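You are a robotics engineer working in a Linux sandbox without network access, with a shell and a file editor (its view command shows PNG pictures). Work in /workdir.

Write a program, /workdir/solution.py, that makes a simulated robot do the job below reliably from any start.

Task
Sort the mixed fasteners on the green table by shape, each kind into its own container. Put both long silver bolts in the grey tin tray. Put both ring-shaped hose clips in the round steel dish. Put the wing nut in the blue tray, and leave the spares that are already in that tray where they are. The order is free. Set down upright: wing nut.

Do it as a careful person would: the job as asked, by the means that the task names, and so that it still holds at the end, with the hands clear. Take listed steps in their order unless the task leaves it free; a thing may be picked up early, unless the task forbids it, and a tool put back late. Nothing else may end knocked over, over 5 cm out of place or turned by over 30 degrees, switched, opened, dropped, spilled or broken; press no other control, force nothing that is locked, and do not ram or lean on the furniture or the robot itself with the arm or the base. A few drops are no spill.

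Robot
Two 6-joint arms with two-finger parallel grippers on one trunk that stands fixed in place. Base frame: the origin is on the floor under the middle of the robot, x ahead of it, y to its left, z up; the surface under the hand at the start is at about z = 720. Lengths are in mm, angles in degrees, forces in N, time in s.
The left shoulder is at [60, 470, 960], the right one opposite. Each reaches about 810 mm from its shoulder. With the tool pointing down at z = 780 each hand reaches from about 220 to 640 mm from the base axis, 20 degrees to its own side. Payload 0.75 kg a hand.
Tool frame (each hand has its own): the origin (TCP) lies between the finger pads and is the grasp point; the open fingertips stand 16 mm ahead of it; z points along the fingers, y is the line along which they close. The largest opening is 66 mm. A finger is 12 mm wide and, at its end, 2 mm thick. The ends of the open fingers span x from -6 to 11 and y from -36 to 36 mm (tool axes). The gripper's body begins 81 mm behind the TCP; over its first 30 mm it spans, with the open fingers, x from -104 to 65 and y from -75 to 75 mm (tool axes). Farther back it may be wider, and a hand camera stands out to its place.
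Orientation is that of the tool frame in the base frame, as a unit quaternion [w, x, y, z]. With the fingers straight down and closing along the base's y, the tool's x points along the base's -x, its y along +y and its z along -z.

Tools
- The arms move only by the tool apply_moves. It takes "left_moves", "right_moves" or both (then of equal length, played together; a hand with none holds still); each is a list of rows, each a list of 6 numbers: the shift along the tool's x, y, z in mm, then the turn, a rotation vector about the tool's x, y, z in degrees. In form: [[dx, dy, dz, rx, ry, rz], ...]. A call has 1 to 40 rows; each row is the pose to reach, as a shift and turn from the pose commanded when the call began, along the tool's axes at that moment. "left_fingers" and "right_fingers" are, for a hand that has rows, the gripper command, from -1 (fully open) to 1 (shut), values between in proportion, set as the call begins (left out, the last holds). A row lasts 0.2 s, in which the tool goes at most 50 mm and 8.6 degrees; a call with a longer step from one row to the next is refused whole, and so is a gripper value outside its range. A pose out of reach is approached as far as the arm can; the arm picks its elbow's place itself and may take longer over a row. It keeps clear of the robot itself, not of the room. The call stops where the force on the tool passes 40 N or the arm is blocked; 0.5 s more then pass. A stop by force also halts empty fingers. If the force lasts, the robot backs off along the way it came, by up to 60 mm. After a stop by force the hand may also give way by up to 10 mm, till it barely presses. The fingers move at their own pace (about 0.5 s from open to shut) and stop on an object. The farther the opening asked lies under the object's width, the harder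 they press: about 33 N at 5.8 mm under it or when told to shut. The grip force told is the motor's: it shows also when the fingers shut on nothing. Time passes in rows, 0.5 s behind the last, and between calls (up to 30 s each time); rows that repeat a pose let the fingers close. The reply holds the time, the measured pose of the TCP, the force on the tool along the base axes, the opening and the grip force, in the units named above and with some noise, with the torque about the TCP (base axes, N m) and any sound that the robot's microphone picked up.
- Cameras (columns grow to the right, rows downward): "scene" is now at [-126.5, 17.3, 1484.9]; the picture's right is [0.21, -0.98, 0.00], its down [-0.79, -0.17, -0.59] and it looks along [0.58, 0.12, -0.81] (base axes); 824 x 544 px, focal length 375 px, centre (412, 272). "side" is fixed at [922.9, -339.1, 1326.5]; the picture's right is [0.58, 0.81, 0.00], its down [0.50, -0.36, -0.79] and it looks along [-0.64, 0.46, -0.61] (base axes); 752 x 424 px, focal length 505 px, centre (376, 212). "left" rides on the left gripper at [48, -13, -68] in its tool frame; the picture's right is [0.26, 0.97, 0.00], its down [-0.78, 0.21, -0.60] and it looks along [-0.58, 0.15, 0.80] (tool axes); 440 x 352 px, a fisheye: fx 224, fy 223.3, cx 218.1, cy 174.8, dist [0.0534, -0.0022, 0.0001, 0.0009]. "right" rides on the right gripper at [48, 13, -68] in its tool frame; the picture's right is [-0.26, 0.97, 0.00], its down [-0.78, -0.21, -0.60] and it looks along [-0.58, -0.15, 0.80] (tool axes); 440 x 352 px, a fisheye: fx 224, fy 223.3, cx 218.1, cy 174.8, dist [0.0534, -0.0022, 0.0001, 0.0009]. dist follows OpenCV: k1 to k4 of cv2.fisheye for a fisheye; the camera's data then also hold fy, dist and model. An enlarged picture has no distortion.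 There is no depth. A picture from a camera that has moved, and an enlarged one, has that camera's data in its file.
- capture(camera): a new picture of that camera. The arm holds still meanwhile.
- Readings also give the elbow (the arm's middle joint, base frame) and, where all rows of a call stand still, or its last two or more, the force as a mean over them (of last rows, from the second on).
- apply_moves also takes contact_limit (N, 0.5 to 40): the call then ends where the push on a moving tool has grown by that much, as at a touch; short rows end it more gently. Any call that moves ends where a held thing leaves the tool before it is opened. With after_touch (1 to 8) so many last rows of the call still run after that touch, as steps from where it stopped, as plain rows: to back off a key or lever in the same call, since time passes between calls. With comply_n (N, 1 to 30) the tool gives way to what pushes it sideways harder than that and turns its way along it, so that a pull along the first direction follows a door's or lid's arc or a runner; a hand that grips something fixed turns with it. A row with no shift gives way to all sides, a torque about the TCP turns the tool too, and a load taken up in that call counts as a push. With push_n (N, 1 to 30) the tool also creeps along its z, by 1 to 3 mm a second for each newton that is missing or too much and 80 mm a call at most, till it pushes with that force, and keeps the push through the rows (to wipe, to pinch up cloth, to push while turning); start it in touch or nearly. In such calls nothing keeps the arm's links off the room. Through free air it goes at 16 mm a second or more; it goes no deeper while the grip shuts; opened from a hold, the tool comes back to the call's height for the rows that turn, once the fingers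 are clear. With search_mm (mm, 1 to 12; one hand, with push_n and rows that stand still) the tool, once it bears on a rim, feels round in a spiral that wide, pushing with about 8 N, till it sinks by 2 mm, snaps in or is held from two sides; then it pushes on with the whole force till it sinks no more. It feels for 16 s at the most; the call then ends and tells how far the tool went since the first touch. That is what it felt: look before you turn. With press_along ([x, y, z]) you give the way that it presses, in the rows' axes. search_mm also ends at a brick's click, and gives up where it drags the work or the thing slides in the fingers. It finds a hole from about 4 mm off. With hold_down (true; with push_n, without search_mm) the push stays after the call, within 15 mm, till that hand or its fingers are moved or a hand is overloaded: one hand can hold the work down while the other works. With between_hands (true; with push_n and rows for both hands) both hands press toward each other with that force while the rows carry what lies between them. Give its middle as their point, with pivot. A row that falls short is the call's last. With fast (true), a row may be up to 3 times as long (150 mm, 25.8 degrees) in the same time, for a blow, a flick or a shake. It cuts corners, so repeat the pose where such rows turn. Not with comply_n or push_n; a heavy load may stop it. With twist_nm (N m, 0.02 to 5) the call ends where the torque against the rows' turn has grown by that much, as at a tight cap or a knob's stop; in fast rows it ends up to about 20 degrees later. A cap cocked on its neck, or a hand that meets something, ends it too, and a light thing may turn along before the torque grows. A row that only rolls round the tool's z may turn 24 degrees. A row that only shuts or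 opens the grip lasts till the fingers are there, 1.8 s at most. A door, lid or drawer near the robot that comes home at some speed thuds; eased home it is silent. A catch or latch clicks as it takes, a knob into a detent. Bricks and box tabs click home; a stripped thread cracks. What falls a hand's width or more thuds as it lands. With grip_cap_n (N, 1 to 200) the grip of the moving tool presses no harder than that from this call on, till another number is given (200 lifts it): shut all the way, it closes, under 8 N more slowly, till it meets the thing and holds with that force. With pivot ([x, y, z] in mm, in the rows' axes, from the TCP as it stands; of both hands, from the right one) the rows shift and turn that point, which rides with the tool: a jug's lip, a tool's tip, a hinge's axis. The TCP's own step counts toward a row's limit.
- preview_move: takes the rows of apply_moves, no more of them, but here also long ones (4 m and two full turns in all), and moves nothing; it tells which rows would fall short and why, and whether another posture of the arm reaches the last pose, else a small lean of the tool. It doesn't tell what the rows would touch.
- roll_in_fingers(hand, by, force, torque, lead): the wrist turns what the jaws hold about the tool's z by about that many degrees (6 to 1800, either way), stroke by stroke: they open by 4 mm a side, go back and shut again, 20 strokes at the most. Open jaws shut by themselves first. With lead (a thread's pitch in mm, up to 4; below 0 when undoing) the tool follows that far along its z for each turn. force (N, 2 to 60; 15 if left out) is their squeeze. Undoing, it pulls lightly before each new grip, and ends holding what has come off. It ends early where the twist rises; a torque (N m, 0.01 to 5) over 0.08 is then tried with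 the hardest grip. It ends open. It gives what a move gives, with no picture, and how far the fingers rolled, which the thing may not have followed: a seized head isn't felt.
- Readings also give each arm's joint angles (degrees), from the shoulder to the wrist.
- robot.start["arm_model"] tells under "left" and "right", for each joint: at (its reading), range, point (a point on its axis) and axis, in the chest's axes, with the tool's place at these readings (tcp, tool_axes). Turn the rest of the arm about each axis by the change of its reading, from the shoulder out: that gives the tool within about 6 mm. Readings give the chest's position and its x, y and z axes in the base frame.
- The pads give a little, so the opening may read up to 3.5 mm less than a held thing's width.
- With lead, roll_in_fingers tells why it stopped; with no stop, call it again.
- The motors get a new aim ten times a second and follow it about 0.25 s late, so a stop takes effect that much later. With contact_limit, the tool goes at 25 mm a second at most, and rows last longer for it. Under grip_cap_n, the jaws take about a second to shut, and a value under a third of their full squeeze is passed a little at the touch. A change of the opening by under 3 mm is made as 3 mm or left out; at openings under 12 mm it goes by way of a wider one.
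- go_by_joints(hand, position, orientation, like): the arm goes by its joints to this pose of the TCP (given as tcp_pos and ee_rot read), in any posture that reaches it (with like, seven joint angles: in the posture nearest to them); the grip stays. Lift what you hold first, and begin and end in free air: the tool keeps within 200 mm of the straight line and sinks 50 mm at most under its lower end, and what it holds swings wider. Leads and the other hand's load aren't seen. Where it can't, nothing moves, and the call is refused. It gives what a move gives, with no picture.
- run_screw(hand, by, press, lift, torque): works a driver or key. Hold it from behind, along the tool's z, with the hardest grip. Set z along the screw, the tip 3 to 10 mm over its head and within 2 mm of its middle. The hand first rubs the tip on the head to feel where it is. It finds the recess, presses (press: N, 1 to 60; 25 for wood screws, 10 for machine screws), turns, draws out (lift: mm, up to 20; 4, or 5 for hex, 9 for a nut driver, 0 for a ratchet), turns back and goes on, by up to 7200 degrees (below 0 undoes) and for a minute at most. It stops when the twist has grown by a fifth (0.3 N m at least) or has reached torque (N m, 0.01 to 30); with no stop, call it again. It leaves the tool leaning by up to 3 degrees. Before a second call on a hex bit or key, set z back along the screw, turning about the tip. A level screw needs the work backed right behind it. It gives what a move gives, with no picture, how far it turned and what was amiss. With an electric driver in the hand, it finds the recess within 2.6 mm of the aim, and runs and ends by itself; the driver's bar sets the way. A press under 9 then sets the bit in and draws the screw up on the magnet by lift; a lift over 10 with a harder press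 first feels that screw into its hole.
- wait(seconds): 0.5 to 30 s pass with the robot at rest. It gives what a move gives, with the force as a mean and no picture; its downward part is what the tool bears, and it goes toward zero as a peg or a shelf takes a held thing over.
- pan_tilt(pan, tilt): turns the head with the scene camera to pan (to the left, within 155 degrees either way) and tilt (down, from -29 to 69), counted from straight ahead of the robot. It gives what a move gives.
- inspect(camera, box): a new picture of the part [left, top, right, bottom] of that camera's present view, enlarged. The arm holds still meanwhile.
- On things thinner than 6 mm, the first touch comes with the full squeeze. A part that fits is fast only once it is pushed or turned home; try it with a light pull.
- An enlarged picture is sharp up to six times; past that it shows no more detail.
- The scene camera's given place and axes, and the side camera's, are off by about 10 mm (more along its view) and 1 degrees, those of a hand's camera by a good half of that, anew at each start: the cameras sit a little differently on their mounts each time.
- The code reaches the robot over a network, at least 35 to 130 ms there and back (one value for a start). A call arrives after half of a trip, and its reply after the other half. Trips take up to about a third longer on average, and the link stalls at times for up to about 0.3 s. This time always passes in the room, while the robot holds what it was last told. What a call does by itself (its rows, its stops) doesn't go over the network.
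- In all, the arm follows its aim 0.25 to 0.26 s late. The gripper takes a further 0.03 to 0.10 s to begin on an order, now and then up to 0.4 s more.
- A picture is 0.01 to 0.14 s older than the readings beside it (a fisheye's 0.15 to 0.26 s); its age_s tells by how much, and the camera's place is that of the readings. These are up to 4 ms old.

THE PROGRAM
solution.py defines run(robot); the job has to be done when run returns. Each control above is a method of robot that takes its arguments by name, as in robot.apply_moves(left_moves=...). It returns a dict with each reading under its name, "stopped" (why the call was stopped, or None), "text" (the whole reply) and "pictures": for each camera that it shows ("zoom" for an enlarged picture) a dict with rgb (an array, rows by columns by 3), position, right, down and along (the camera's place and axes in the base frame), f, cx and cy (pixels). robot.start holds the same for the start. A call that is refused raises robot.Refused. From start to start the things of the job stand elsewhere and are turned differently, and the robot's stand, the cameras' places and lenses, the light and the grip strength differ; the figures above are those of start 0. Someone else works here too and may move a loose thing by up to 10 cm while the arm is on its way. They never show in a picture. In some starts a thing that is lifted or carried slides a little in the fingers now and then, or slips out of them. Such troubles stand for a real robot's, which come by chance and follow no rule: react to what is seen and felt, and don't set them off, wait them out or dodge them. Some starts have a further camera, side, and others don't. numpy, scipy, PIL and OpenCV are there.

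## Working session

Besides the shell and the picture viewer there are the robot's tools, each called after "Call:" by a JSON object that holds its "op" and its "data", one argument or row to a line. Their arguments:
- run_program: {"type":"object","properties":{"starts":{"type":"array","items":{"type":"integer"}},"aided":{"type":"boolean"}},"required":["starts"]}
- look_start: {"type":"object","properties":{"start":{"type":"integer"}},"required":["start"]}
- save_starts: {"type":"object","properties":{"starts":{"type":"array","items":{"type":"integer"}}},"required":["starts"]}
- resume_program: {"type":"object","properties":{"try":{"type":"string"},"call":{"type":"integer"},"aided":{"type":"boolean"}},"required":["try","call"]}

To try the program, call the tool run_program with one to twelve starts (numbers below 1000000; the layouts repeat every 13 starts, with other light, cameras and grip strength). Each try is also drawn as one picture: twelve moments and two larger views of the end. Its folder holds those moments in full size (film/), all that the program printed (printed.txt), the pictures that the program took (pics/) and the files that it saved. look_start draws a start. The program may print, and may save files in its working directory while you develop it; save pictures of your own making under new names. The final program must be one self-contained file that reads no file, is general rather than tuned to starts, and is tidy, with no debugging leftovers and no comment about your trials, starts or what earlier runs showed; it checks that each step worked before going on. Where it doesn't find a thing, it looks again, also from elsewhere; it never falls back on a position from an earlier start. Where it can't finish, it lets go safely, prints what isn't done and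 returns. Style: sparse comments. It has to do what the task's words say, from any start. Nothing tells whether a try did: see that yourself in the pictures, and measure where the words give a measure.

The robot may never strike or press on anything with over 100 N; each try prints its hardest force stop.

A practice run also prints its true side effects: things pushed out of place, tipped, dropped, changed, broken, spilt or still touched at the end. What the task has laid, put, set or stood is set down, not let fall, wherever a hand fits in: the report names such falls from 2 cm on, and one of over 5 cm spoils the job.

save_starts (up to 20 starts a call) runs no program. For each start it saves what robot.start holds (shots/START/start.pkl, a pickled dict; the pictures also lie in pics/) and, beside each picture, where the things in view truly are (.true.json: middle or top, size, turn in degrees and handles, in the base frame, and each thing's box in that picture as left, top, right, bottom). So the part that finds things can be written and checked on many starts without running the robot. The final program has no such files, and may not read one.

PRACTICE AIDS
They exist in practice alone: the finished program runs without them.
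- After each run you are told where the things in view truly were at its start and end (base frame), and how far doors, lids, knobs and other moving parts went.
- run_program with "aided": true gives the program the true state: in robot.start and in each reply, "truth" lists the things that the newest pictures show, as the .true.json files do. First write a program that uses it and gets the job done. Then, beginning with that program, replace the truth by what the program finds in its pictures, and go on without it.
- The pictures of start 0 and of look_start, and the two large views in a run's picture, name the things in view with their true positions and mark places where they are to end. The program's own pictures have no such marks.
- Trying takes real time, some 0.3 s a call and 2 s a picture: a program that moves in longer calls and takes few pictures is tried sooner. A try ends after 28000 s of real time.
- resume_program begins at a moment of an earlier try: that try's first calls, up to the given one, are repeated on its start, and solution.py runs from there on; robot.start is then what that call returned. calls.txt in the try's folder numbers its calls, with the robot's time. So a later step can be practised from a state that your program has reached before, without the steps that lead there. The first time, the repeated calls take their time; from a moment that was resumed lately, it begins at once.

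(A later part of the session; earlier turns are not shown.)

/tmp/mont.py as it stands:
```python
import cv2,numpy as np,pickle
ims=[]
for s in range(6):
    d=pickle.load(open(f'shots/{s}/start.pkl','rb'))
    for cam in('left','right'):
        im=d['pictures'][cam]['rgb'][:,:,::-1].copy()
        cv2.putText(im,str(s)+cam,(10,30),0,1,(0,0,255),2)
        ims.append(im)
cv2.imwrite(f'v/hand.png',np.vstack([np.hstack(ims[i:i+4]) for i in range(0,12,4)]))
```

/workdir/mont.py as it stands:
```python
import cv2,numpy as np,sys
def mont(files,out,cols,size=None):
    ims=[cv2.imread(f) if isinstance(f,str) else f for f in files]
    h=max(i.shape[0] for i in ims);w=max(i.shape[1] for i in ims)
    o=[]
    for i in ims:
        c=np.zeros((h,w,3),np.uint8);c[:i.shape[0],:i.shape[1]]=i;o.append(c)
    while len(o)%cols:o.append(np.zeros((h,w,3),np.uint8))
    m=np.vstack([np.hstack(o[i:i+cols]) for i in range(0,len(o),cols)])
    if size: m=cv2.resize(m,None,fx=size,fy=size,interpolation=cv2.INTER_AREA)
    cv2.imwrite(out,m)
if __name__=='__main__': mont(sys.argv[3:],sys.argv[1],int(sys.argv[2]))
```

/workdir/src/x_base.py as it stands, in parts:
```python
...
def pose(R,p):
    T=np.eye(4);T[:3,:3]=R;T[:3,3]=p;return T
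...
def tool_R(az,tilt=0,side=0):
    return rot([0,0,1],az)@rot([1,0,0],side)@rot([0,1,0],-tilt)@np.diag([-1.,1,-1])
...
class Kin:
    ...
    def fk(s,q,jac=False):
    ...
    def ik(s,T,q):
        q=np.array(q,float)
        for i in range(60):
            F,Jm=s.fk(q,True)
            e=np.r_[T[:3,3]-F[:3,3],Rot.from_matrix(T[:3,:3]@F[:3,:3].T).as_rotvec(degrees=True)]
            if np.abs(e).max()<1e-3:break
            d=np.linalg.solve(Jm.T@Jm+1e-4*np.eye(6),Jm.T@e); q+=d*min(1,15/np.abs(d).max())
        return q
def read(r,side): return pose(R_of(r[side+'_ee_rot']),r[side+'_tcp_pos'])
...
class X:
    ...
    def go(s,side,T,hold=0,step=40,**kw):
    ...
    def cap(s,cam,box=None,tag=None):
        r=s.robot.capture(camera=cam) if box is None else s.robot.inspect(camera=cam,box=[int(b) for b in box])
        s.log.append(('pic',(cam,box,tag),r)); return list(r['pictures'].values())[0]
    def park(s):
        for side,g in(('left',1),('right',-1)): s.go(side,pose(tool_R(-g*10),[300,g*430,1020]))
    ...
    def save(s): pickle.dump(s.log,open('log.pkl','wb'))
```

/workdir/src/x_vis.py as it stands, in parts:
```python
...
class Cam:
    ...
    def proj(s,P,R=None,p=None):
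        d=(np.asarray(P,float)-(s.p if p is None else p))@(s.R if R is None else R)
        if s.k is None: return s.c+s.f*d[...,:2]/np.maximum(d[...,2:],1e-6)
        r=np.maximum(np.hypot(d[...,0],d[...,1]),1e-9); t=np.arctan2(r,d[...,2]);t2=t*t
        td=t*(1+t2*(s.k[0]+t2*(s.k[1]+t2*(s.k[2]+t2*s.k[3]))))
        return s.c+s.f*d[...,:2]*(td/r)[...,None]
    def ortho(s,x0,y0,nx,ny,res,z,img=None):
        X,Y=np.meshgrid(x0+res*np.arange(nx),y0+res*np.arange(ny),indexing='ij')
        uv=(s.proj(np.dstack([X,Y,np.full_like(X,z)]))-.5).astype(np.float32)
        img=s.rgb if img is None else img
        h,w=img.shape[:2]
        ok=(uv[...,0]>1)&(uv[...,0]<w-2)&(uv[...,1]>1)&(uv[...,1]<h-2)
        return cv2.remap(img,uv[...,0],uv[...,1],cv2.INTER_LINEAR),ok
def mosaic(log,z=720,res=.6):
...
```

View /workdir/v/a.png

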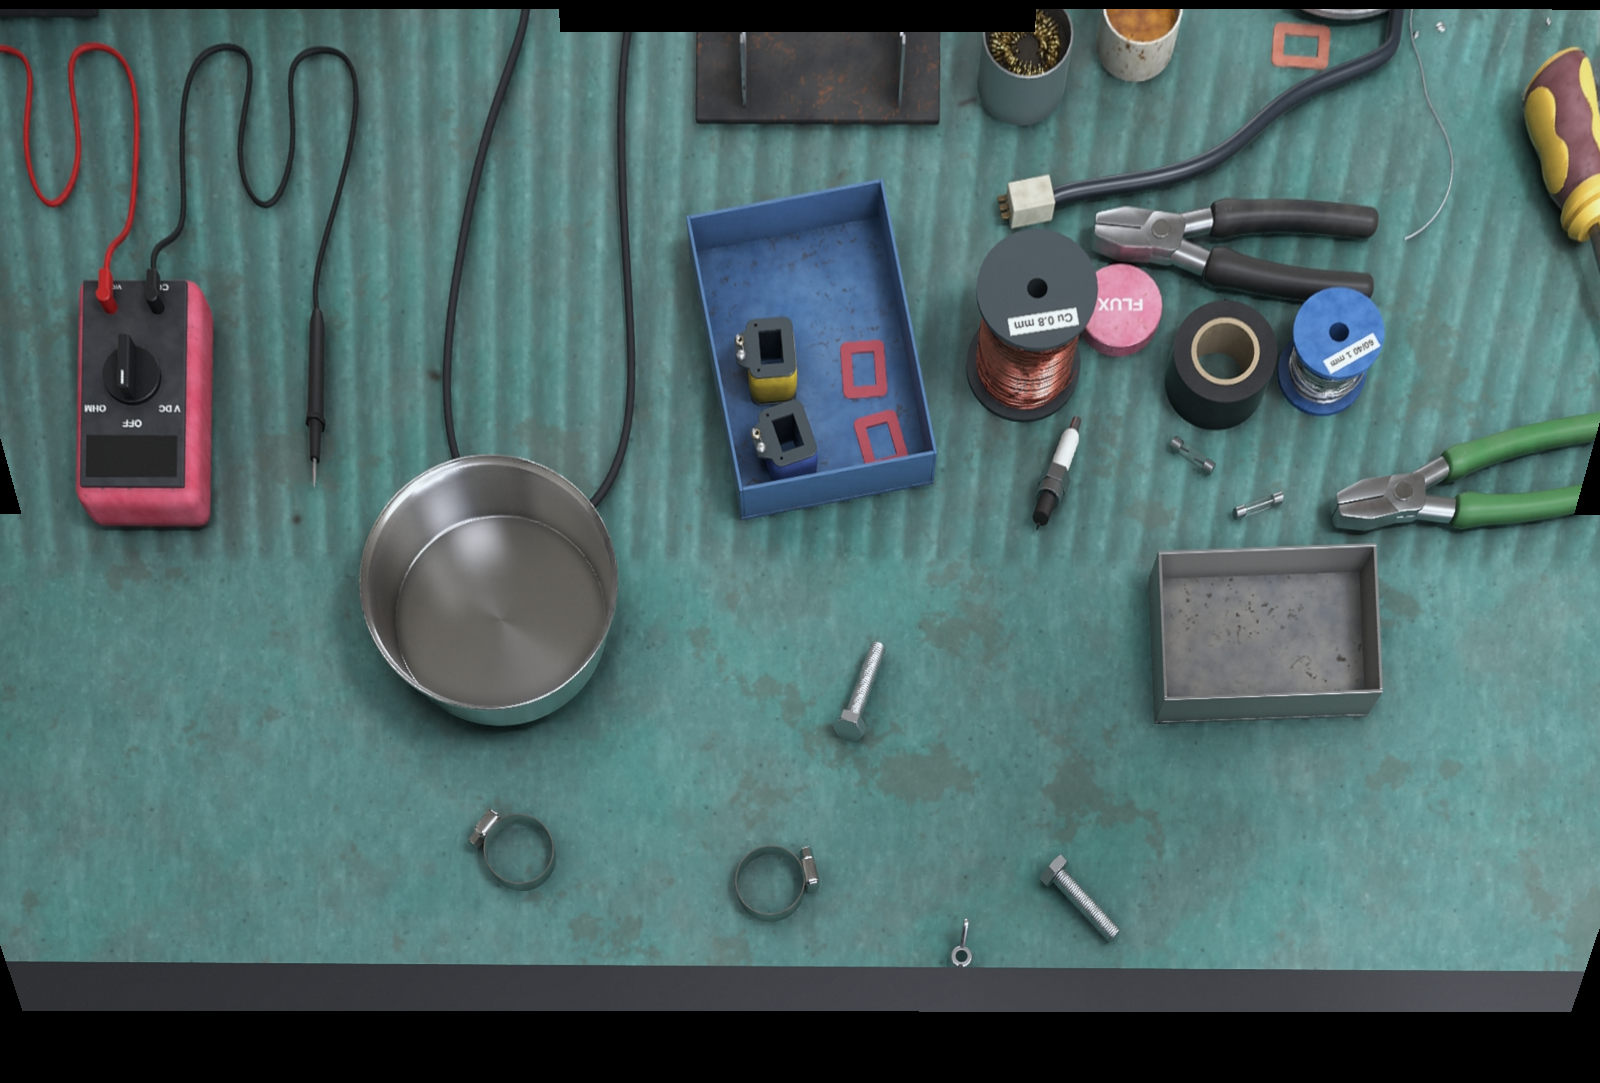

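```bash
cd /workdir; cat >> src/x_vis.py <<'E'
from scipy.optimize import least_squares
def tablemask(rgb):
    f=cv2.GaussianBlur(rgb.astype(np.float32),(0,0),1.2)+4
    g=np.log(f[...,1]/f[...,0]); b=np.log(f[...,1]/f[...,2])
    sel=(g>.15)&(np.abs(b)<.3)&(f[...,1]>45)
    g0,b0,v0=np.median(g[sel]),np.median(b[sel]),np.median(f[...,1][sel])
    return (g>g0-.36)&(g>.05)&(np.abs(b-b0)<.2)&(f[...,1]>.45*v0)
def texture(rgb,ok,res,s1,s2):
    m=(cv2.erode((tablemask(rgb)&ok).astype(np.uint8),np.ones((5,5),np.uint8))).astype(np.float32)
    L=np.log(rgb.astype(np.float32)+8)
    F=np.dstack([L[...,1],1.0*(L[...,1]-L[...,0])])*m[...,None]
    def bl(s): return cv2.GaussianBlur(F,(0,0),s/res)/(cv2.GaussianBlur(m,(0,0),s/res)[...,None]+1e-4)
    H=(bl(s1)-bl(s2))*m[...,None]
    n=np.sqrt(cv2.GaussianBlur((H**2).sum(2),(0,0),2*s2/res)/(cv2.GaussianBlur(m,(0,0),2*s2/res)+1e-4)+.005**2)
    return H/n[...,None],m
def register(cam,M,g,z=720,verbose=False,stages=((2,40,42,1.0,5),(1,24,6,.6,3),(1,24,3,.6,3)),cache={}):
    x0,y0,res0=g
    R0,p0=cam.R.copy(),cam.p.copy(); par=np.zeros(6)
    def pp(par): return Rot.from_rotvec(par[3:]*np.pi/180).as_matrix()@R0,p0+par[:3]
    for k,patch,search,s1,s2 in stages:
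        res=res0*k
        key=(id(M),k,s1)
        if key not in cache:
            Mk=M if k==1 else cv2.GaussianBlur(M,(0,0),k*.4)[::k,::k]
            cache[key]=texture(Mk,Mk.sum(2)>0,res,s1,s2)+(M,)
        A,am,_=cache[key]
        im,ok=cam.ortho(x0,y0,*A.shape[:2],res,z)
        X,Y=np.meshgrid(x0+res*np.arange(A.shape[0]),y0+res*np.arange(A.shape[1]),indexing='ij')
        h=cam.p[2]-z
        ok&=np.hypot(X-cam.p[0],Y-cam.p[1])<max(1.7*h,170)
        ok&=(np.dstack([X,Y,X*0+z])-cam.p)@cam.R[:,2]>10
        B,bm=texture(im,ok,res,s1,s2)
        n=int(patch/res/2); s=int(search/res); P=[];Q=[];S=[]
        for i in range(n+s,A.shape[0]-n-s,n):
            for j in range(n+s,A.shape[1]-n-s,n):
                if bm[i,j]<1 or bm[i-n:i+n+1,j-n:j+n+1].mean()<.7: continue
                C=cv2.matchTemplate(A[i-n-s:i+n+s+1,j-n-s:j+n+s+1],B[i-n:i+n+1,j-n:j+n+1],cv2.TM_CCORR)/(2*n+1)**2
                a,b=np.unravel_index(C.argmax(),C.shape)
                if not(0<a<2*s and 0<b<2*s) or C[a,b]<.15: continue
                da=.5*(C[a-1,b]-C[a+1,b])/(C[a-1,b]-2*C[a,b]+C[a+1,b]); db=.5*(C[a,b-1]-C[a,b+1])/(C[a,b-1]-2*C[a,b]+C[a,b+1])
                P.append([X[i,j],Y[i,j],z]);Q.append([X[i,j]+(a+da-s)*res,Y[i,j]+(b+db-s)*res]);S.append(C[a,b])
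        if len(P)<8: return None
        P=np.array(P);Q=np.array(Q); rays=(P-cam.p)@cam.R
        H,inl=cv2.findHomography(P[:,:2],Q,cv2.RANSAC,2.5*res)
        if H is None: return None
        inl=inl.ravel()>0
        def resid(par):
            R,p=pp(par); d=rays[inl]@R.T
            return ((p[:2]+d[:,:2]*((z-p[2])/d[:,2:]))-Q[inl]).ravel()
        o=least_squares(resid,par,loss='soft_l1',f_scale=.5*res); par=o.x
        cam.R,cam.p=pp(par)
        if verbose: print('   ',len(P),inl.sum(),'%.2f'%np.median(S),'rms %.2f'%np.sqrt(np.mean(o.fun**2)),end='')
    return par
E
cat > /tmp/an3.py <<'E'
import sys;sys.path.insert(0,'src')
from x_vis import *
np.set_printoptions(precision=1,suppress=True,linewidth=200)
log=pickle.load(open(f'runs/003_start{sys.argv[1]}/log.pkl','rb'))
M,g=mosaic(log)
for k,a,r in log:
    if k=='move': last=r
    if k=='pic' and a[2] in('raw','zoom'):
        c=Cam(list(r['pictures'].values())[0]); T=read(last,a[0]); C0=pose(c.R,c.p)
        t=time.time();par=register(c,M,g,verbose=True)
        if par is None: print('fail');continue
        Tt=pose(c.R,c.p)@np.linalg.inv(C0)@T
        print(' ',a[0],a[2],T[:3,3],'cam',par,'tcp',Tt[:3,3]-T[:3,3])
E
python3 /tmp/an3.py 3
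```

```text
    282 221 0.61 rms 0.68    803 709 0.59 rms 0.65    791 736 0.60 rms 0.67  left raw [328.6 203.7 902.2] cam [-10.3  13.5  -2.8  -1.2   3.    1.5] tcp [-13.6  13.2  -4.9]
    198 171 0.61 rms 0.66    506 496 0.70 rms 0.55    505 501 0.70 rms 0.56  left zoom [328.6 203.7 902.2] cam [-10.3  14.5  -3.4  -1.6   2.9   1.3] tcp [-13.5  13.6  -5.4]
    282 218 0.62 rms 0.64    758 692 0.59 rms 0.56    736 688 0.60 rms 0.56  left raw [331.1  62.2 902.5] cam [-9.3 18.3 -3.5 -1.4  3.1  1. ] tcp [-12.5  17.2  -4.5]
    230 207 0.63 rms 0.52    579 566 0.68 rms 0.39    567 562 0.69 rms 0.38  left zoom [331.1  62.2 902.5] cam [-9.6 18.  -4.4 -1.4  3.   0.8] tcp [-12.8  16.8  -5.3]
    145 137 0.62 rms 0.42    392 379 0.63 rms 0.41    384 371 0.63 rms 0.37  left raw [333.7  57.7 827.3] cam [-10.6  17.4  -2.5  -1.3   2.7   1.3] tcp [-12.9  16.7  -3.3]
    126 124 0.64 rms 0.40    335 331 0.70 rms 0.32    330 327 0.70 rms 0.31  left zoom [333.7  57.7 827.3] cam [-10.5  17.3  -2.7  -1.3   2.7   1.3] tcp [-13.   16.5  -3.5]
    142 121 0.61 rms 0.42    355 339 0.64 rms 0.35    350 342 0.65 rms 0.35  left raw [332.5  57.7 806.8] cam [-9.2 16.2 -0.1 -0.7  2.9  1.5] tcp [-13.4  16.4  -2.4]
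    90 84 0.60 rms 0.43    242 236 0.67 rms 0.32    236 233 0.70 rms 0.28  left zoom [332.5  57.7 806.8] cam [-8.7 15.3 -0.7 -0.5  2.9  1.6] tcp [-13.1  15.8  -2.9]
    93 73 0.59 rms 0.53    284 277 0.64 rms 0.49    297 289 0.62 rms 0.48  left raw [447.9  98.9 822.7] cam [-14.5  14.3  -2.9  -1.6   2.6   1.4] tcp [-17.   13.4  -4.2]
    48 39 0.63 rms 0.32    146 146 0.72 rms 0.29    151 151 0.72 rms 0.33  left zoom [447.9  98.9 822.7] cam [-13.8  15.7  -4.3  -2.2   2.5   1. ] tcp [-16.4  13.8  -5.3]
    141 117 0.53 rms 0.81    342 326 0.58 rms 0.75    323 311 0.57 rms 0.61  left raw [450.   98.2 822.2] cam [-13.8  14.6  -7.8  -2.4   2.4   1.3] tcp [-15.5  11.4  -5.1]
    67 64 0.55 rms 0.38    216 215 0.63 rms 0.25    212 210 0.64 rms 0.25  left zoom [450.   98.2 822.2] cam [-14.9  15.1  -7.9  -2.5   2.2   1.3] tcp [-16.4  11.9  -5.2]
    89 43 0.62 rms 0.59    249 241 0.72 rms 0.46    251 247 0.72 rms 0.45  left raw [553.7  91.1 832.4] cam [-15.8  13.6  -4.4  -1.7   2.4   1.6] tcp [-16.5  14.2  -6. ]
    60 31 0.63 rms 0.56    170 168 0.76 rms 0.37    166 164 0.75 rms 0.37  left zoom [553.7  91.1 832.4] cam [-15.2  15.1  -4.   -2.1   2.6   1.2] tcp [-16.2  15.   -5.6]
    107 103 0.61 rms 0.46    279 270 0.66 rms 0.37    281 274 0.65 rms 0.39  left raw [381.1 101.8 839. ] cam [-11.6  16.9  -4.5  -0.2   2.5   1.6] tcp [-14.8  18.2  -7. ]
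    67 63 0.60 rms 0.41    190 184 0.72 rms 0.22    184 181 0.71 rms 0.22  left zoom [381.1 101.8 839. ] cam [-10.7  16.8  -4.   -0.3   2.8   1.9] tcp [-14.4  18.3  -6.9]
    275 241 0.54 rms 0.85    820 695 0.47 rms 0.67    759 707 0.47 rms 0.64  right raw [ 329.4 -203.4  901.9] cam [-16.5  19.9   7.    0.4   0.5  -2.4] tcp [-16.7  18.3   6.7]
    195 177 0.61 rms 0.58    548 534 0.59 rms 0.49    554 550 0.58 rms 0.47  right zoom [ 329.4 -203.4  901.9] cam [-16.5  17.3   6.3   0.8   0.5  -2.1] tcp [-16.7  16.6   6. ]
    272 223 0.61 rms 0.81    730 581 0.50 rms 0.66    679 599 0.51 rms 0.69  right raw [330.9 -63.6 902.4] cam [-18.3  13.    5.8   0.8   0.7  -2.2] tcp [-17.8  12.6   5.9]
    211 187 0.66 rms 0.53    574 553 0.62 rms 0.44    563 553 0.62 rms 0.43  right zoom [330.9 -63.6 902.4] cam [-17.4  12.4   4.9   0.9   0.7  -2. ] tcp [-17.1  12.2   4.9]
    180 155 0.61 rms 0.71    498 453 0.58 rms 0.57    478 452 0.58 rms 0.54  right raw [333.4 -58.6 825.9] cam [-19.2  12.8   7.    0.7   0.4  -2.3] tcp [-18.3  12.3   7.2]
    126 117 0.61 rms 0.44    369 362 0.63 rms 0.35    366 361 0.63 rms 0.34  right zoom [333.4 -58.6 825.9] cam [-18.4  12.5   6.    0.8   0.5  -2.2] tcp [-17.6  12.1   6.2]
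    152 132 0.55 rms 0.56    427 404 0.53 rms 0.43    415 405 0.54 rms 0.42  right raw [332.5 -59.6 805.5] cam [-13.6  17.1   7.2   0.1   0.2  -2.3] tcp [-15.   15.7   7. ]
    93 89 0.61 rms 0.40    297 290 0.63 rms 0.33    294 291 0.64 rms 0.32  right zoom [332.5 -59.6 805.5] cam [-13.3  17.8   6.6  -0.1   0.3  -2.5] tcp [-14.9  16.    6.5]
    123 114 0.63 rms 0.57    391 355 0.60 rms 0.56    379 360 0.60 rms 0.52  right raw [ 448.5 -100.4  821.7] cam [-21.7  15.3   6.1   0.6   0.2  -2.5] tcp [-21.1  14.1   6.2]
    84 79 0.65 rms 0.45    269 267 0.69 rms 0.40    265 264 0.70 rms 0.39  right zoom [ 448.5 -100.4  821.7] cam [-20.9  13.8   5.9   0.9   0.4  -2.2] tcp [-20.6  13.2   6. ]
    146 136 0.53 rms 0.66    421 391 0.50 rms 0.55    426 402 0.51 rms 0.58  right raw [448.9 -99.  821.9] cam [-22.4   7.5   4.6   1.2   0.3  -2.3] tcp [-20.9   9.4   5.7]
    111 109 0.64 rms 0.50    347 344 0.63 rms 0.41    346 344 0.63 rms 0.40  right zoom [448.9 -99.  821.9] cam [-22.8   7.8   4.6   1.1   0.2  -2.4] tcp [-21.1   9.7   5.6]
    39 23 0.53 rms 0.71    141 110 0.48 rms 0.54    132 119 0.50 rms 0.58  right raw [556.7 -91.4 832.8] cam [-28.4  11.4   4.9   1.2   0.6  -2.2] tcp [-27.4   9.7   4.8]
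    21 12 0.55 rms 0.45    99 85 0.56 rms 0.41    101 94 0.58 rms 0.46  right zoom [556.7 -91.4 832.8] cam [-27.5  10.4   4.9   1.4   0.8  -2. ] tcp [-26.8   9.    4.8]
    132 123 0.61 rms 0.44    404 384 0.56 rms 0.43    392 376 0.56 rms 0.42  right raw [ 380.7 -103.7  835.8] cam [-19.   19.9   4.1   0.5  -0.3  -2. ] tcp [-20.4  18.3   4. ]
    100 97 0.67 rms 0.35    300 289 0.67 rms 0.30    300 297 0.67 rms 0.30  right zoom [ 380.7 -103.7  835.8] cam [-17.8  20.2   3.9   0.4  -0.   -2.2] tcp [-19.7  18.4   3.6]
```

```bash
cd /workdir; cat > /tmp/an4.py <<'E'
import sys;sys.path.insert(0,'src');sys.path.insert(0,'.')
from x_vis import *
from mont import mont
ims=[]
log=pickle.load(open(f'runs/003_start3/log.pkl','rb'))
for k,a,r in log:
    if k=='move': last=r
    if k=='pic' and a[2].startswith('fing'):
        c=Cam(list(r['pictures'].values())[0]); T=read(last,a[0]); w=last[a[0]+'_width']
        C=np.linalg.inv(T)@pose(c.R,c.p); print(a[0],w,C[:3,3].round(2),C[:3,2].round(3),c.rgb.shape)
        im=(255*(c.rgb[:,:,::-1]/255.)**.6).astype(np.uint8); im=cv2.resize(im,None,fx=1.3,fy=1.3)
        for x in(-6,0,6):
            for g in(-1,1):
                u=c.proj(T[:3,:3]@[x,g*w/2,16]+T[:3,3])*1.3; cv2.circle(im,tuple(np.int32(u)),2,(0,0,255) if x<0 else (0,255,255),-1)
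        ims.append(im)
mont(ims,'v/a.png',3)
E
python3 /tmp/an4.py
```

```text
left 33.0 [ 47.43 -12.71 -68.74] [-0.577  0.153  0.803] (440, 440, 3)
left 0.0 [ 47.44 -12.57 -68.66] [-0.577  0.151  0.803] (440, 440, 3)
left 66.0 [ 47.79 -12.93 -68.96] [-0.577  0.152  0.802] (440, 440, 3)
right 33.0 [ 47.25  12.77 -68.5 ] [-0.576 -0.152  0.803] (440, 440, 3)
right 0.0 [ 47.15  12.93 -68.46] [-0.576 -0.154  0.803] (440, 440, 3)
right 65.8 [ 47.16  12.79 -68.48] [-0.576 -0.153  0.803] (440, 440, 3)
```

View /workdir/v/a.png

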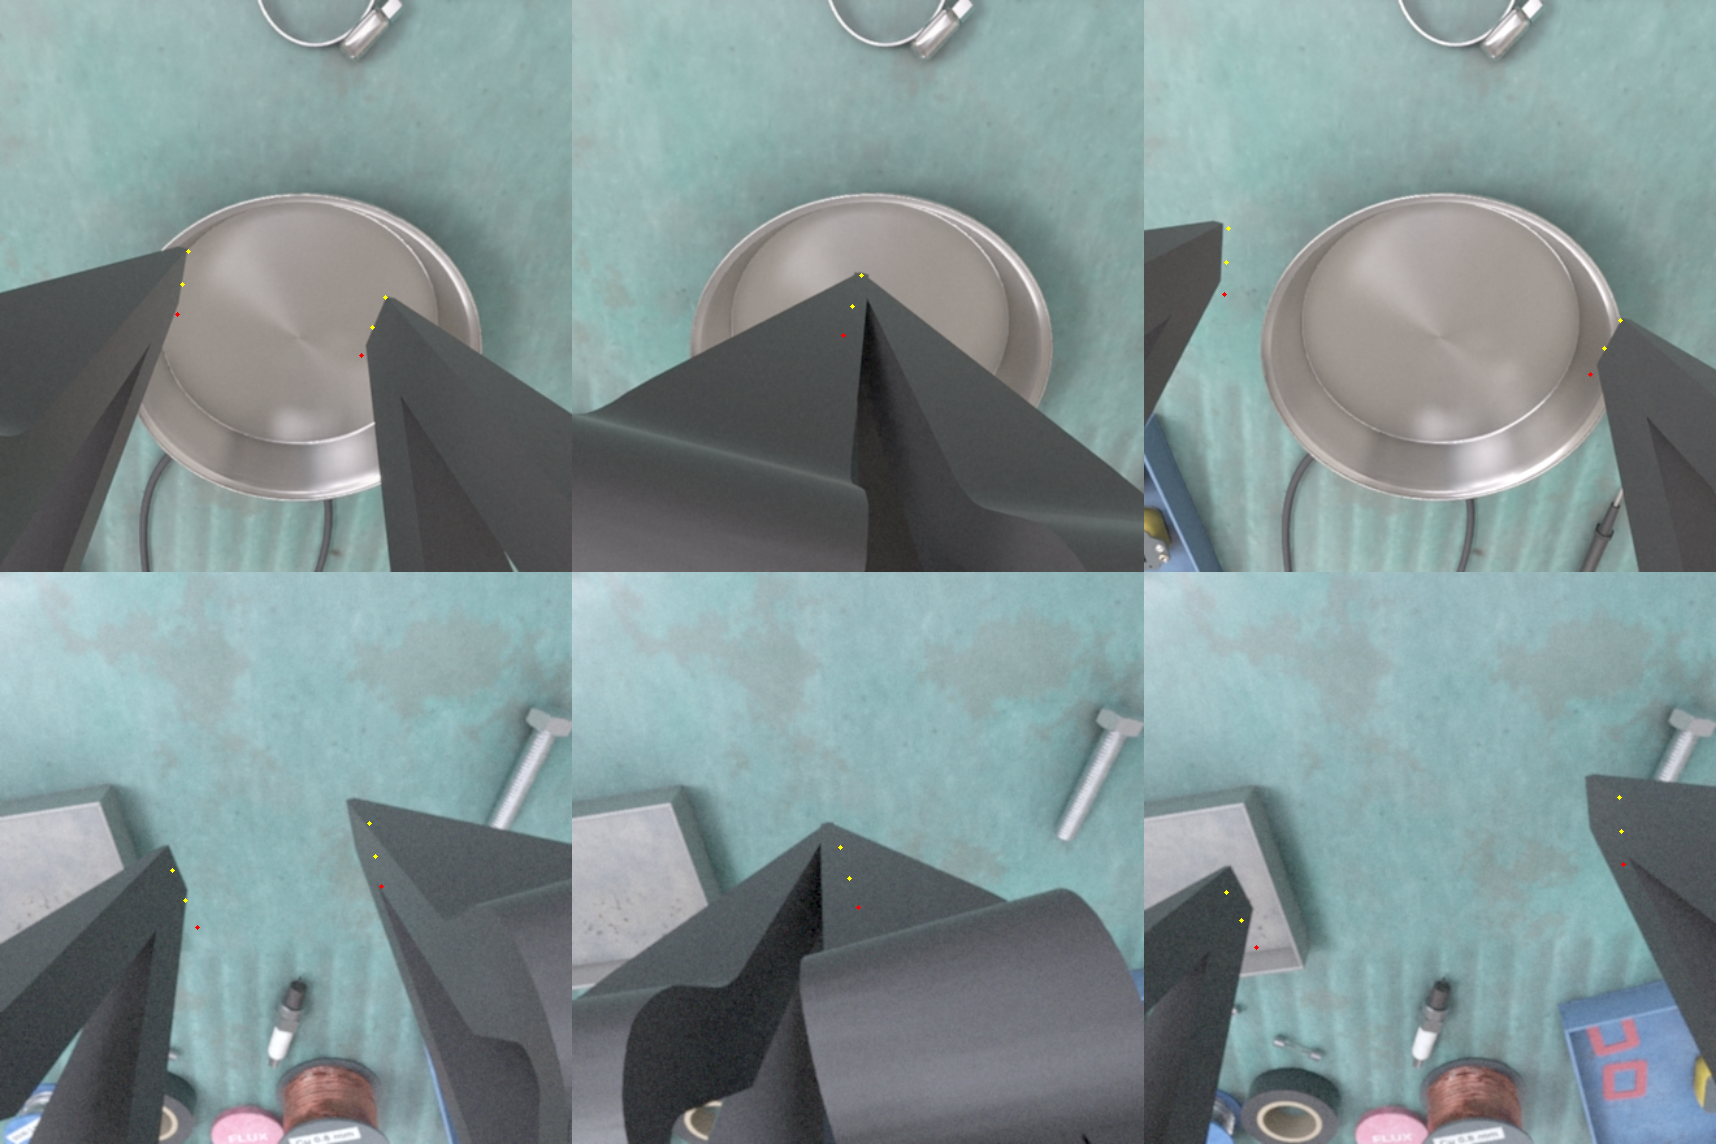

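```bash
cd /workdir; cat src/x_base.py > solution.py; cat >> solution.py <<'E'
def run(robot):
    x=X(robot); x.park()
    np.set_printoptions(precision=1,suppress=True,linewidth=200)
    side='left'
    x.go(side,pose(tool_R(-30),[350,100,850]))
    def prev(Ts):
        rows=[]
        for T in Ts:
            D=np.linalg.inv(x.cmd[side])@T; rows.append(list(map(float,np.r_[D[:3,3],Rot.from_matrix(D[:3,:3]).as_rotvec(degrees=True)])))
        return robot.preview_move(left_moves=rows)['text']
    for az,t,s in[(0,0,0),(-45,0,0),(-90,0,0),(-135,0,0),(-179,0,0),(-90,0,-15),(-90,0,-25),(-90,0,15),(0,-20,0),(-179,20,0),(-179,35,0)]:
        for z in(737,780):
            R=tool_R(az,t,s)
            print(az,t,s,z,prev([pose(R,[350,100,850]),pose(R,[350,100,z]),pose(R,[150,100,z])])[:230])
    robot.pan_tilt(pan=0,tilt=45)
    for az,t,s in[(0,40,0),(-90,0,40),(-90,0,-50),(0,-50,0)]:
        x.go(side,pose(tool_R(az,t,s),[380,60,950]),hold=2,fingers=-0.2)
        c=x.cap('scene',tag='w'); T=read(x.last,side); u=proj(c,T[:3,3]-70*T[:3,2])[0]
        x.cap('scene',[u[0]-100,u[1]-75,u[0]+100,u[1]+75],tag='grip')
    x.go(side,pose(tool_R(-30),[350,100,850]))
    for P,az,t in[([330,60,800],-30,0),([440,60,800],-60,0),([570,110,800],-36,30),([300,250,800],40,30)]:
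        Td=pose(tool_R(az,t),P); x.go(side,pose(Td[:3,:3],np.add(P,[0,0,50])))
        for d in([0,0,0],[3,0,0],[0,-4,0],[-3,3,-10]):
            Td[:3,3]+=d; out=[]
            C=Td.copy() if d==[0,0,0] else pose(x.cmd[side][:3,:3],x.cmd[side][:3,3]+d)
            for i in range(5):
                r=x.go(side,C); T=read(r,side); e=Td[:3,3]-T[:3,3]; out.append(str(-e))
                C=pose(Td[:3,:3]@T[:3,:3].T@C[:3,:3],C[:3,3]+e)
            print(P,d,*out)
        x.go(side,pose(Td[:3,:3],np.add(P,[0,0,60])))
    x.save()
E
```

```text
(no output)
```

Call:
{"op": "run_program", "data": {
  "starts": [7]
}}

```text
start 7: the program ran to its end; ended at 103 s after 127 calls; force stops 0; side effects: none; picture: runs/004_start7/film.png
truly, at the start (base frame, mm): bolt middle [255.0, -123.0, 729.0], turned -86.0 degrees; tin scrap tray middle [399.0, -158.0, 731.0], turned -55.0 degrees; bolt middle [292.0, -42.0, 729.0], turned -107.0 degrees; hose clip middle [271.0, 66.0, 726.0], turned -10.0 degrees; steel parts dish middle [368.0, 367.0, 741.0], turned -140.0 degrees; hose clip middle [390.0, 116.0, 726.0], turned -179.0 degrees; wing nut middle [396.0, 174.0, 730.0], turned 125.0 degrees; blue spares tray middle [635.0, 113.0, 731.0], turned -122.0 degrees; spark plug middle [532.0, -68.0, 728.0], turned 160.0 degrees; black test probe middle [575.0, 385.0, 725.0], turned -180.0 degrees; clear glass fuse middle [515.0, -190.0, 723.0], turned 110.0 degrees; multimeter dial middle [568.0, 485.0, 751.0], turned to -0.0 degrees (shut -48.0, open 48.0); blown glass fuse middle [545.0, -150.0, 723.0], turned 55.0 degrees; pink multimeter middle [565.0, 485.0, 738.0], turned 90.0 degrees; copper wire reel middle [603.0, -47.0, 744.0], turned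 100.0 degrees; insulating tape middle [595.0, -165.0, 729.0], turned 90.0 degrees
truly, at the end (base frame, mm): bolt middle [255.0, -123.0, 729.0], turned -86.0 degrees; tin scrap tray middle [399.0, -158.0, 731.0], turned -55.0 degrees; bolt middle [292.0, -42.0, 729.0], turned -107.0 degrees; hose clip middle [316.0, 26.0, 726.0], turned -4.0 degrees; steel parts dish middle [368.0, 367.0, 741.0], turned -140.0 degrees; hose clip middle [390.0, 116.0, 726.0], turned -179.0 degrees; wing nut middle [396.0, 174.0, 730.0], turned 125.0 degrees; blue spares tray middle [633.0, 113.0, 731.0], turned -123.0 degrees; black test probe middle [575.0, 385.0, 725.0], turned -180.0 degrees; spare fibre washer middle [578.0, 85.0, 722.0], turned -92.0 degrees; spare fibre washer middle [613.0, 137.0, 722.0], turned -130.0 degrees; multimeter dial middle [568.0, 485.0, 751.0], turned to -0.0 degrees (shut -48.0, open 48.0); pink multimeter middle [565.0, 485.0, 738.0], turned 90.0 degrees; yellow spare coil middle [658.0, 99.0, 733.0], turned -129.0 degrees; blue spare coil middle [687.0, 145.0, 733.0], turned -115.0 degrees; spark plug middle [532.0, -68.0, 728.0], turned 160.0 degrees
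truly, parts that move: multimeter dial turns from -48 (shut) to 48 (open) degrees: -0 at the start, -0 to -0 on the way, -0 at the end
fall short: row 3 (row 3: the arm would meet the robot's body; short by 34.0 mm and 0.0 degrees; no clear posture reaches the last pose from here)
-179 35 0 737 left hand would fall short: row 3 (row 3: the arm would meet the robot's body; short by 25.0 mm and 0.0 degrees; no clear posture reaches the last pose from here)
-179 35 0 780 left hand would fall short: row 3 (row 3: the arm would meet the robot's body; short by 37.0 mm and 0.0 degrees; no clear posture reaches the last pose from here)
STOP None ['left hand out of reach, approached as far as the arm can: row 10 (row 10: joint 5 at its end (1 is at the shoulder); short by 0.0 mm and 8.0 degrees)']
[330, 60, 800] [0, 0, 0] [61.8  3.1 -5.3] [  4.1  -1.6 -24. ] [ -8.4   1.9 -21.4] [-9.3 -0.6  1.5] [-4.6  2.4  2.5]
[330, 60, 800] [3, 0, 0] [-5.3  2.5  3.5] [ 2.4 -1.8 10.3] [ 5.8 -2.2 10.3] [ 4.6 -0.1 -0.8] [ 2.8 -0.8 -0.7]
[330, 60, 800] [0, -4, 0] [ 2.4  1.  -2.2] [-0.3 -1.  -2.2] [-0.8 -1.  -2.5] [-3.7  3.2 -7.5] [-4.   3.3 -7.5]
[330, 60, 800] [-3, 3, -10] [ 0.9 -1.7  2.1] [ 0.1  0.9 -2.6] [-0.   1.  -2.6] [-1.2  1.8 -2.5] [-1.4  1.8 -1.9]
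[440, 60, 800] [0, 0, 0] [53.3  3.1 37.6] [ 20.3  -0.9 -17.8] [ -5.7   4.7 -30.1] [-11.8  -2.1   0.5] [-4.8 -0.4  5.4]
[440, 60, 800] [3, 0, 0] [-3.8 -1.7 11.6] [ 6.4 -3.5 15.7] [ 6.   0.3 -0.3] [ 2.9  1.5 -6.3] [ -5.6   3.3 -15.8]
[440, 60, 800] [0, -4, 0] [ -6.7   4.7 -14.9] [-6.1  2.4 -7. ] [-4.  -0.6  1.6] [ 0.2 -3.2  8. ] [ 5.1 -3.1 14.3]
[440, 60, 800] [-3, 3, -10] [10.8 -5.9 22.5] [ 9.1  0.5 -0.5] [ 3.5  1.3 -6.9] [ -7.2   5.4 -18.6] [-8.1 -0.9 -5. ]
[570, 110, 800] [0, 0, 0] [42.8  2.6 85.4] [36.4 -1.6 -7.3] [ -2.5   3.1 -38.7] [-13.1  -0.4  -0.9] [-4.3 -1.  10.7]
[570, 110, 800] [3, 0, 0] [-4.  -1.9 15.4] [ 7.3 -1.1 15.7] [ 8.  -0.4 -2.2] [  1.1   2.1 -12.6] [ -8.5   2.2 -13.8]
[570, 110, 800] [0, -4, 0] [-10.7   2.9 -13.8] [-8.  -1.2 -2.6] [-3.2 -0.3  1.9] [ 3.8 -1.5  9.8] [ 6.4 -1.7 12.4]
[570, 110, 800] [-3, 3, -10] [13.5 -4.2 23.3] [ 8.8  0.5 -6.4] [ -2.3   4.5 -21.2] [-9.1  1.5 -7.7] [-8.3  0.1 -1.6]
[300, 250, 800] [0, 0, 0] [ 64.5   1.1 -13.6] [  2.    2.3 -34.6] [-12.6  -2.   -4.2] [-8.2  3.3  2.5] [ 0.7 -1.5  7.4]
[300, 250, 800] [3, 0, 0] [ 0.1 -0.   7.8] [ 4.5 -2.9  7.4] [ 4.9 -1.  -0.4] [ 2.4 -3.4 -1.3] [-0.3  0.2 -2.6]
[300, 250, 800] [0, -4, 0] [-1.4  4.2 -2.2] [-1.7  1.3 -1.1] [-0.5 -1.2  0.1] [ 0.3 -1.4 -0. ] [ 0.2 -0.4 -1.1]
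[300, 250, 800] [-3, 3, -10] [ 5.4 -2.8  3.2] [ 2.5  0.4 -2.9] [-1.   0.7 -3.3] [-2.4 -0.2 -3. ] [-3.   2.3 -3.2]
```

```bash
cd /workdir; head -22 runs/004_start7/printed.txt | sed 's/left hand would fall short://; s/no clear posture.*//; s/the arm would meet the//' | cut -c1-150; cat > /tmp/an5.py <<'E'
import sys;sys.path.insert(0,'src');sys.path.insert(0,'.')
from x_vis import *
from mont import mont
ims=[]
log=pickle.load(open(f'runs/004_start7/log.pkl','rb'))
for k,a,r in log:
    if k=='move': last=r
    if k=='pic' and a[2].startswith('grip'):
        c=Cam(list(r['pictures'].values())[0]); T=read(last,'left')
        im=(255*(c.rgb[:,:,::-1]/255.)**.6).astype(np.uint8).copy()
        def L(a,b,col): 
            u=c.proj(np.array([a,b])@T[:3,:3].T+T[:3,3]).astype(int); cv2.line(im,tuple(u[0]),tuple(u[1]),col,1)
        for z in(-81,):
            for a,b in(((-104,-75),(65,-75)),((65,-75),(65,75)),((65,75),(-104,75)),((-104,75),(-104,-75))): L([*a,z],[*b,z],(0,0,255))
        L([0,0,16],[0,0,-81],(0,255,255)); L([48,-13,-68],[0,0,0],(255,0,0))
        ims.append(im)
mont(ims,'v/a.png',2)
E
python3 /tmp/an5.py
```

```text
0 0 0 737  row 3 (row 3:  robot's body; short by 89.0 mm and 0.0 degrees; 
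0 0 0 780  row 3 (row 3:  robot's body; short by 53.0 mm and 0.0 degrees; 
-45 0 0 737  row 3 (row 3:  robot's body; short by 88.0 mm and 0.0 degrees; 
-45 0 0 780  row 3 (row 3:  robot's body; short by 87.0 mm and 0.0 degrees; 
-90 0 0 737  row 3 (row 3:  robot's body; short by 100.0 mm and 0.0 degrees; 
-90 0 0 780  row 3 (row 3:  robot's body; short by 85.0 mm and 0.0 degrees; 
-135 0 0 737  row 3 (row 3:  robot's body; short by 92.0 mm and 0.0 degrees; 
-135 0 0 780  row 3 (row 3:  robot's body; short by 85.0 mm and 0.0 degrees; 
-179 0 0 737  row 3 (row 3:  robot's body; short by 64.0 mm and 0.0 degrees; 
-179 0 0 780  row 3 (row 3:  robot's body; short by 53.0 mm and 0.0 degrees; 
-90 0 -15 737  row 3 (row 3:  robot's body; short by 78.0 mm and 0.0 degrees; 
-90 0 -15 780  row 3 (row 3:  robot's body; short by 70.0 mm and 0.0 degrees; 
-90 0 -25 737  row 3 (row 3:  robot's body; short by 61.0 mm and 0.0 degrees; 
-90 0 -25 780  row 3 (row 3:  robot's body; short by 63.0 mm and 0.0 degrees; 
-90 0 15 737  row 3 (row 3:  robot's body; short by 122.0 mm and 0.0 degrees; 
-90 0 15 780  row 3 (row 3:  robot's body; short by 114.0 mm and 0.0 degrees; 
0 -20 0 737  row 3 (row 3:  robot's body; short by 55.0 mm and 0.0 degrees; 
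0 -20 0 780  row 3 (row 3:  robot's body; short by 38.0 mm and 0.0 degrees; 
-179 20 0 737  row 3 (row 3:  robot's body; short by 34.0 mm and 0.0 degrees; 
-179 20 0 780  row 3 (row 3:  robot's body; short by 34.0 mm and 0.0 degrees; 
-179 35 0 737  row 3 (row 3:  robot's body; short by 25.0 mm and 0.0 degrees; 
-179 35 0 780  row 3 (row 3:  robot's body; short by 37.0 mm and 0.0 degrees; 
```

View /workdir/v/a.png

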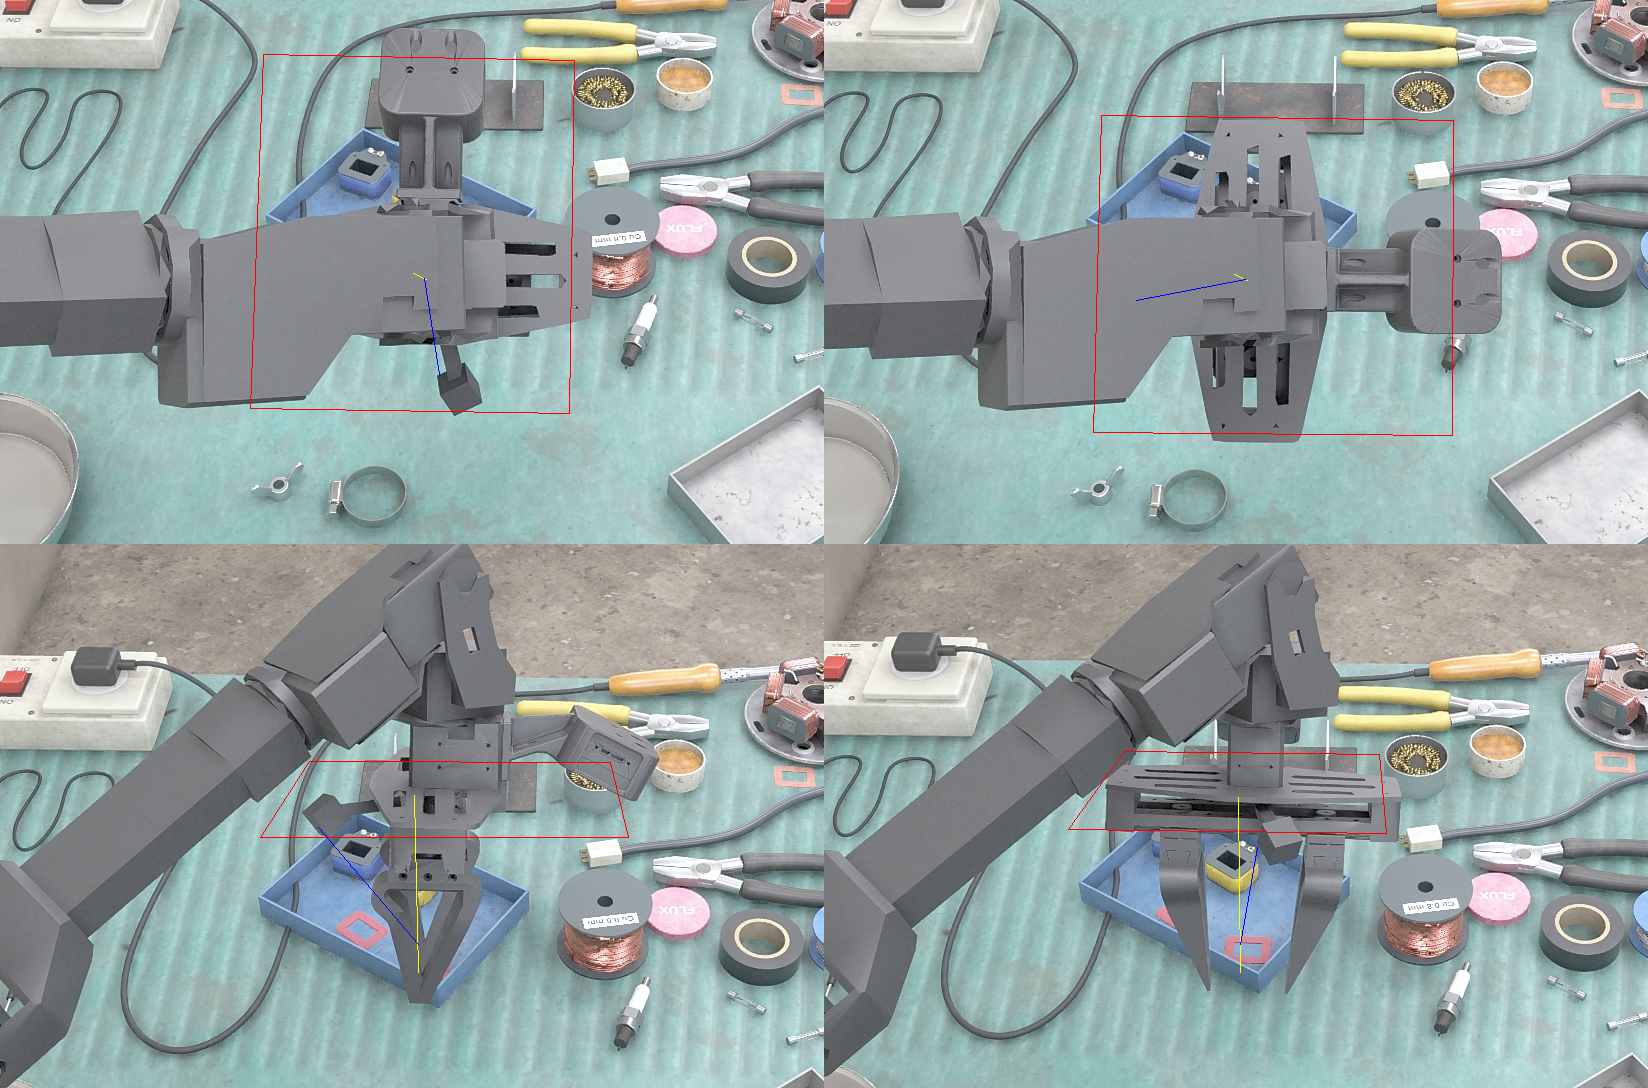

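```bash
cd /workdir; cat src/x_base.py > solution.py; cat >> solution.py <<'E'
def run(robot):
    x=X(robot)
    np.set_printoptions(precision=2,suppress=True,linewidth=200)
    side='left'; K=Kin(robot.start,side)
    for P,az,t in[([330,60,830],-30,0),([570,110,830],-36,30)]:
        r=x.go(side,pose(tool_R(az,t),np.add(P,[0,0,40])))
        r=x.go(side,pose(tool_R(az,t),P))
        q0=K.ik(x.cmd[side],np.array(r[side+'_joint angles'])[J])
        seq=[0,0,.3,.6,.9,1.2,1.5,1.8,1.8,1.5,1.2,.9,.6,.3,0,-.3,-.6,-.9,-1.2,-1.5,-1.5,1,2,-.5,-1.5]
        for d in seq:
            r=x.go(side,K.fk(q0+d)); q=K.ik(read(r,side),q0)
            print('%5.1f'%d,q-q0,r[side+'_wrist_force'])
    x.save()
E
```

```text
(no output)
```

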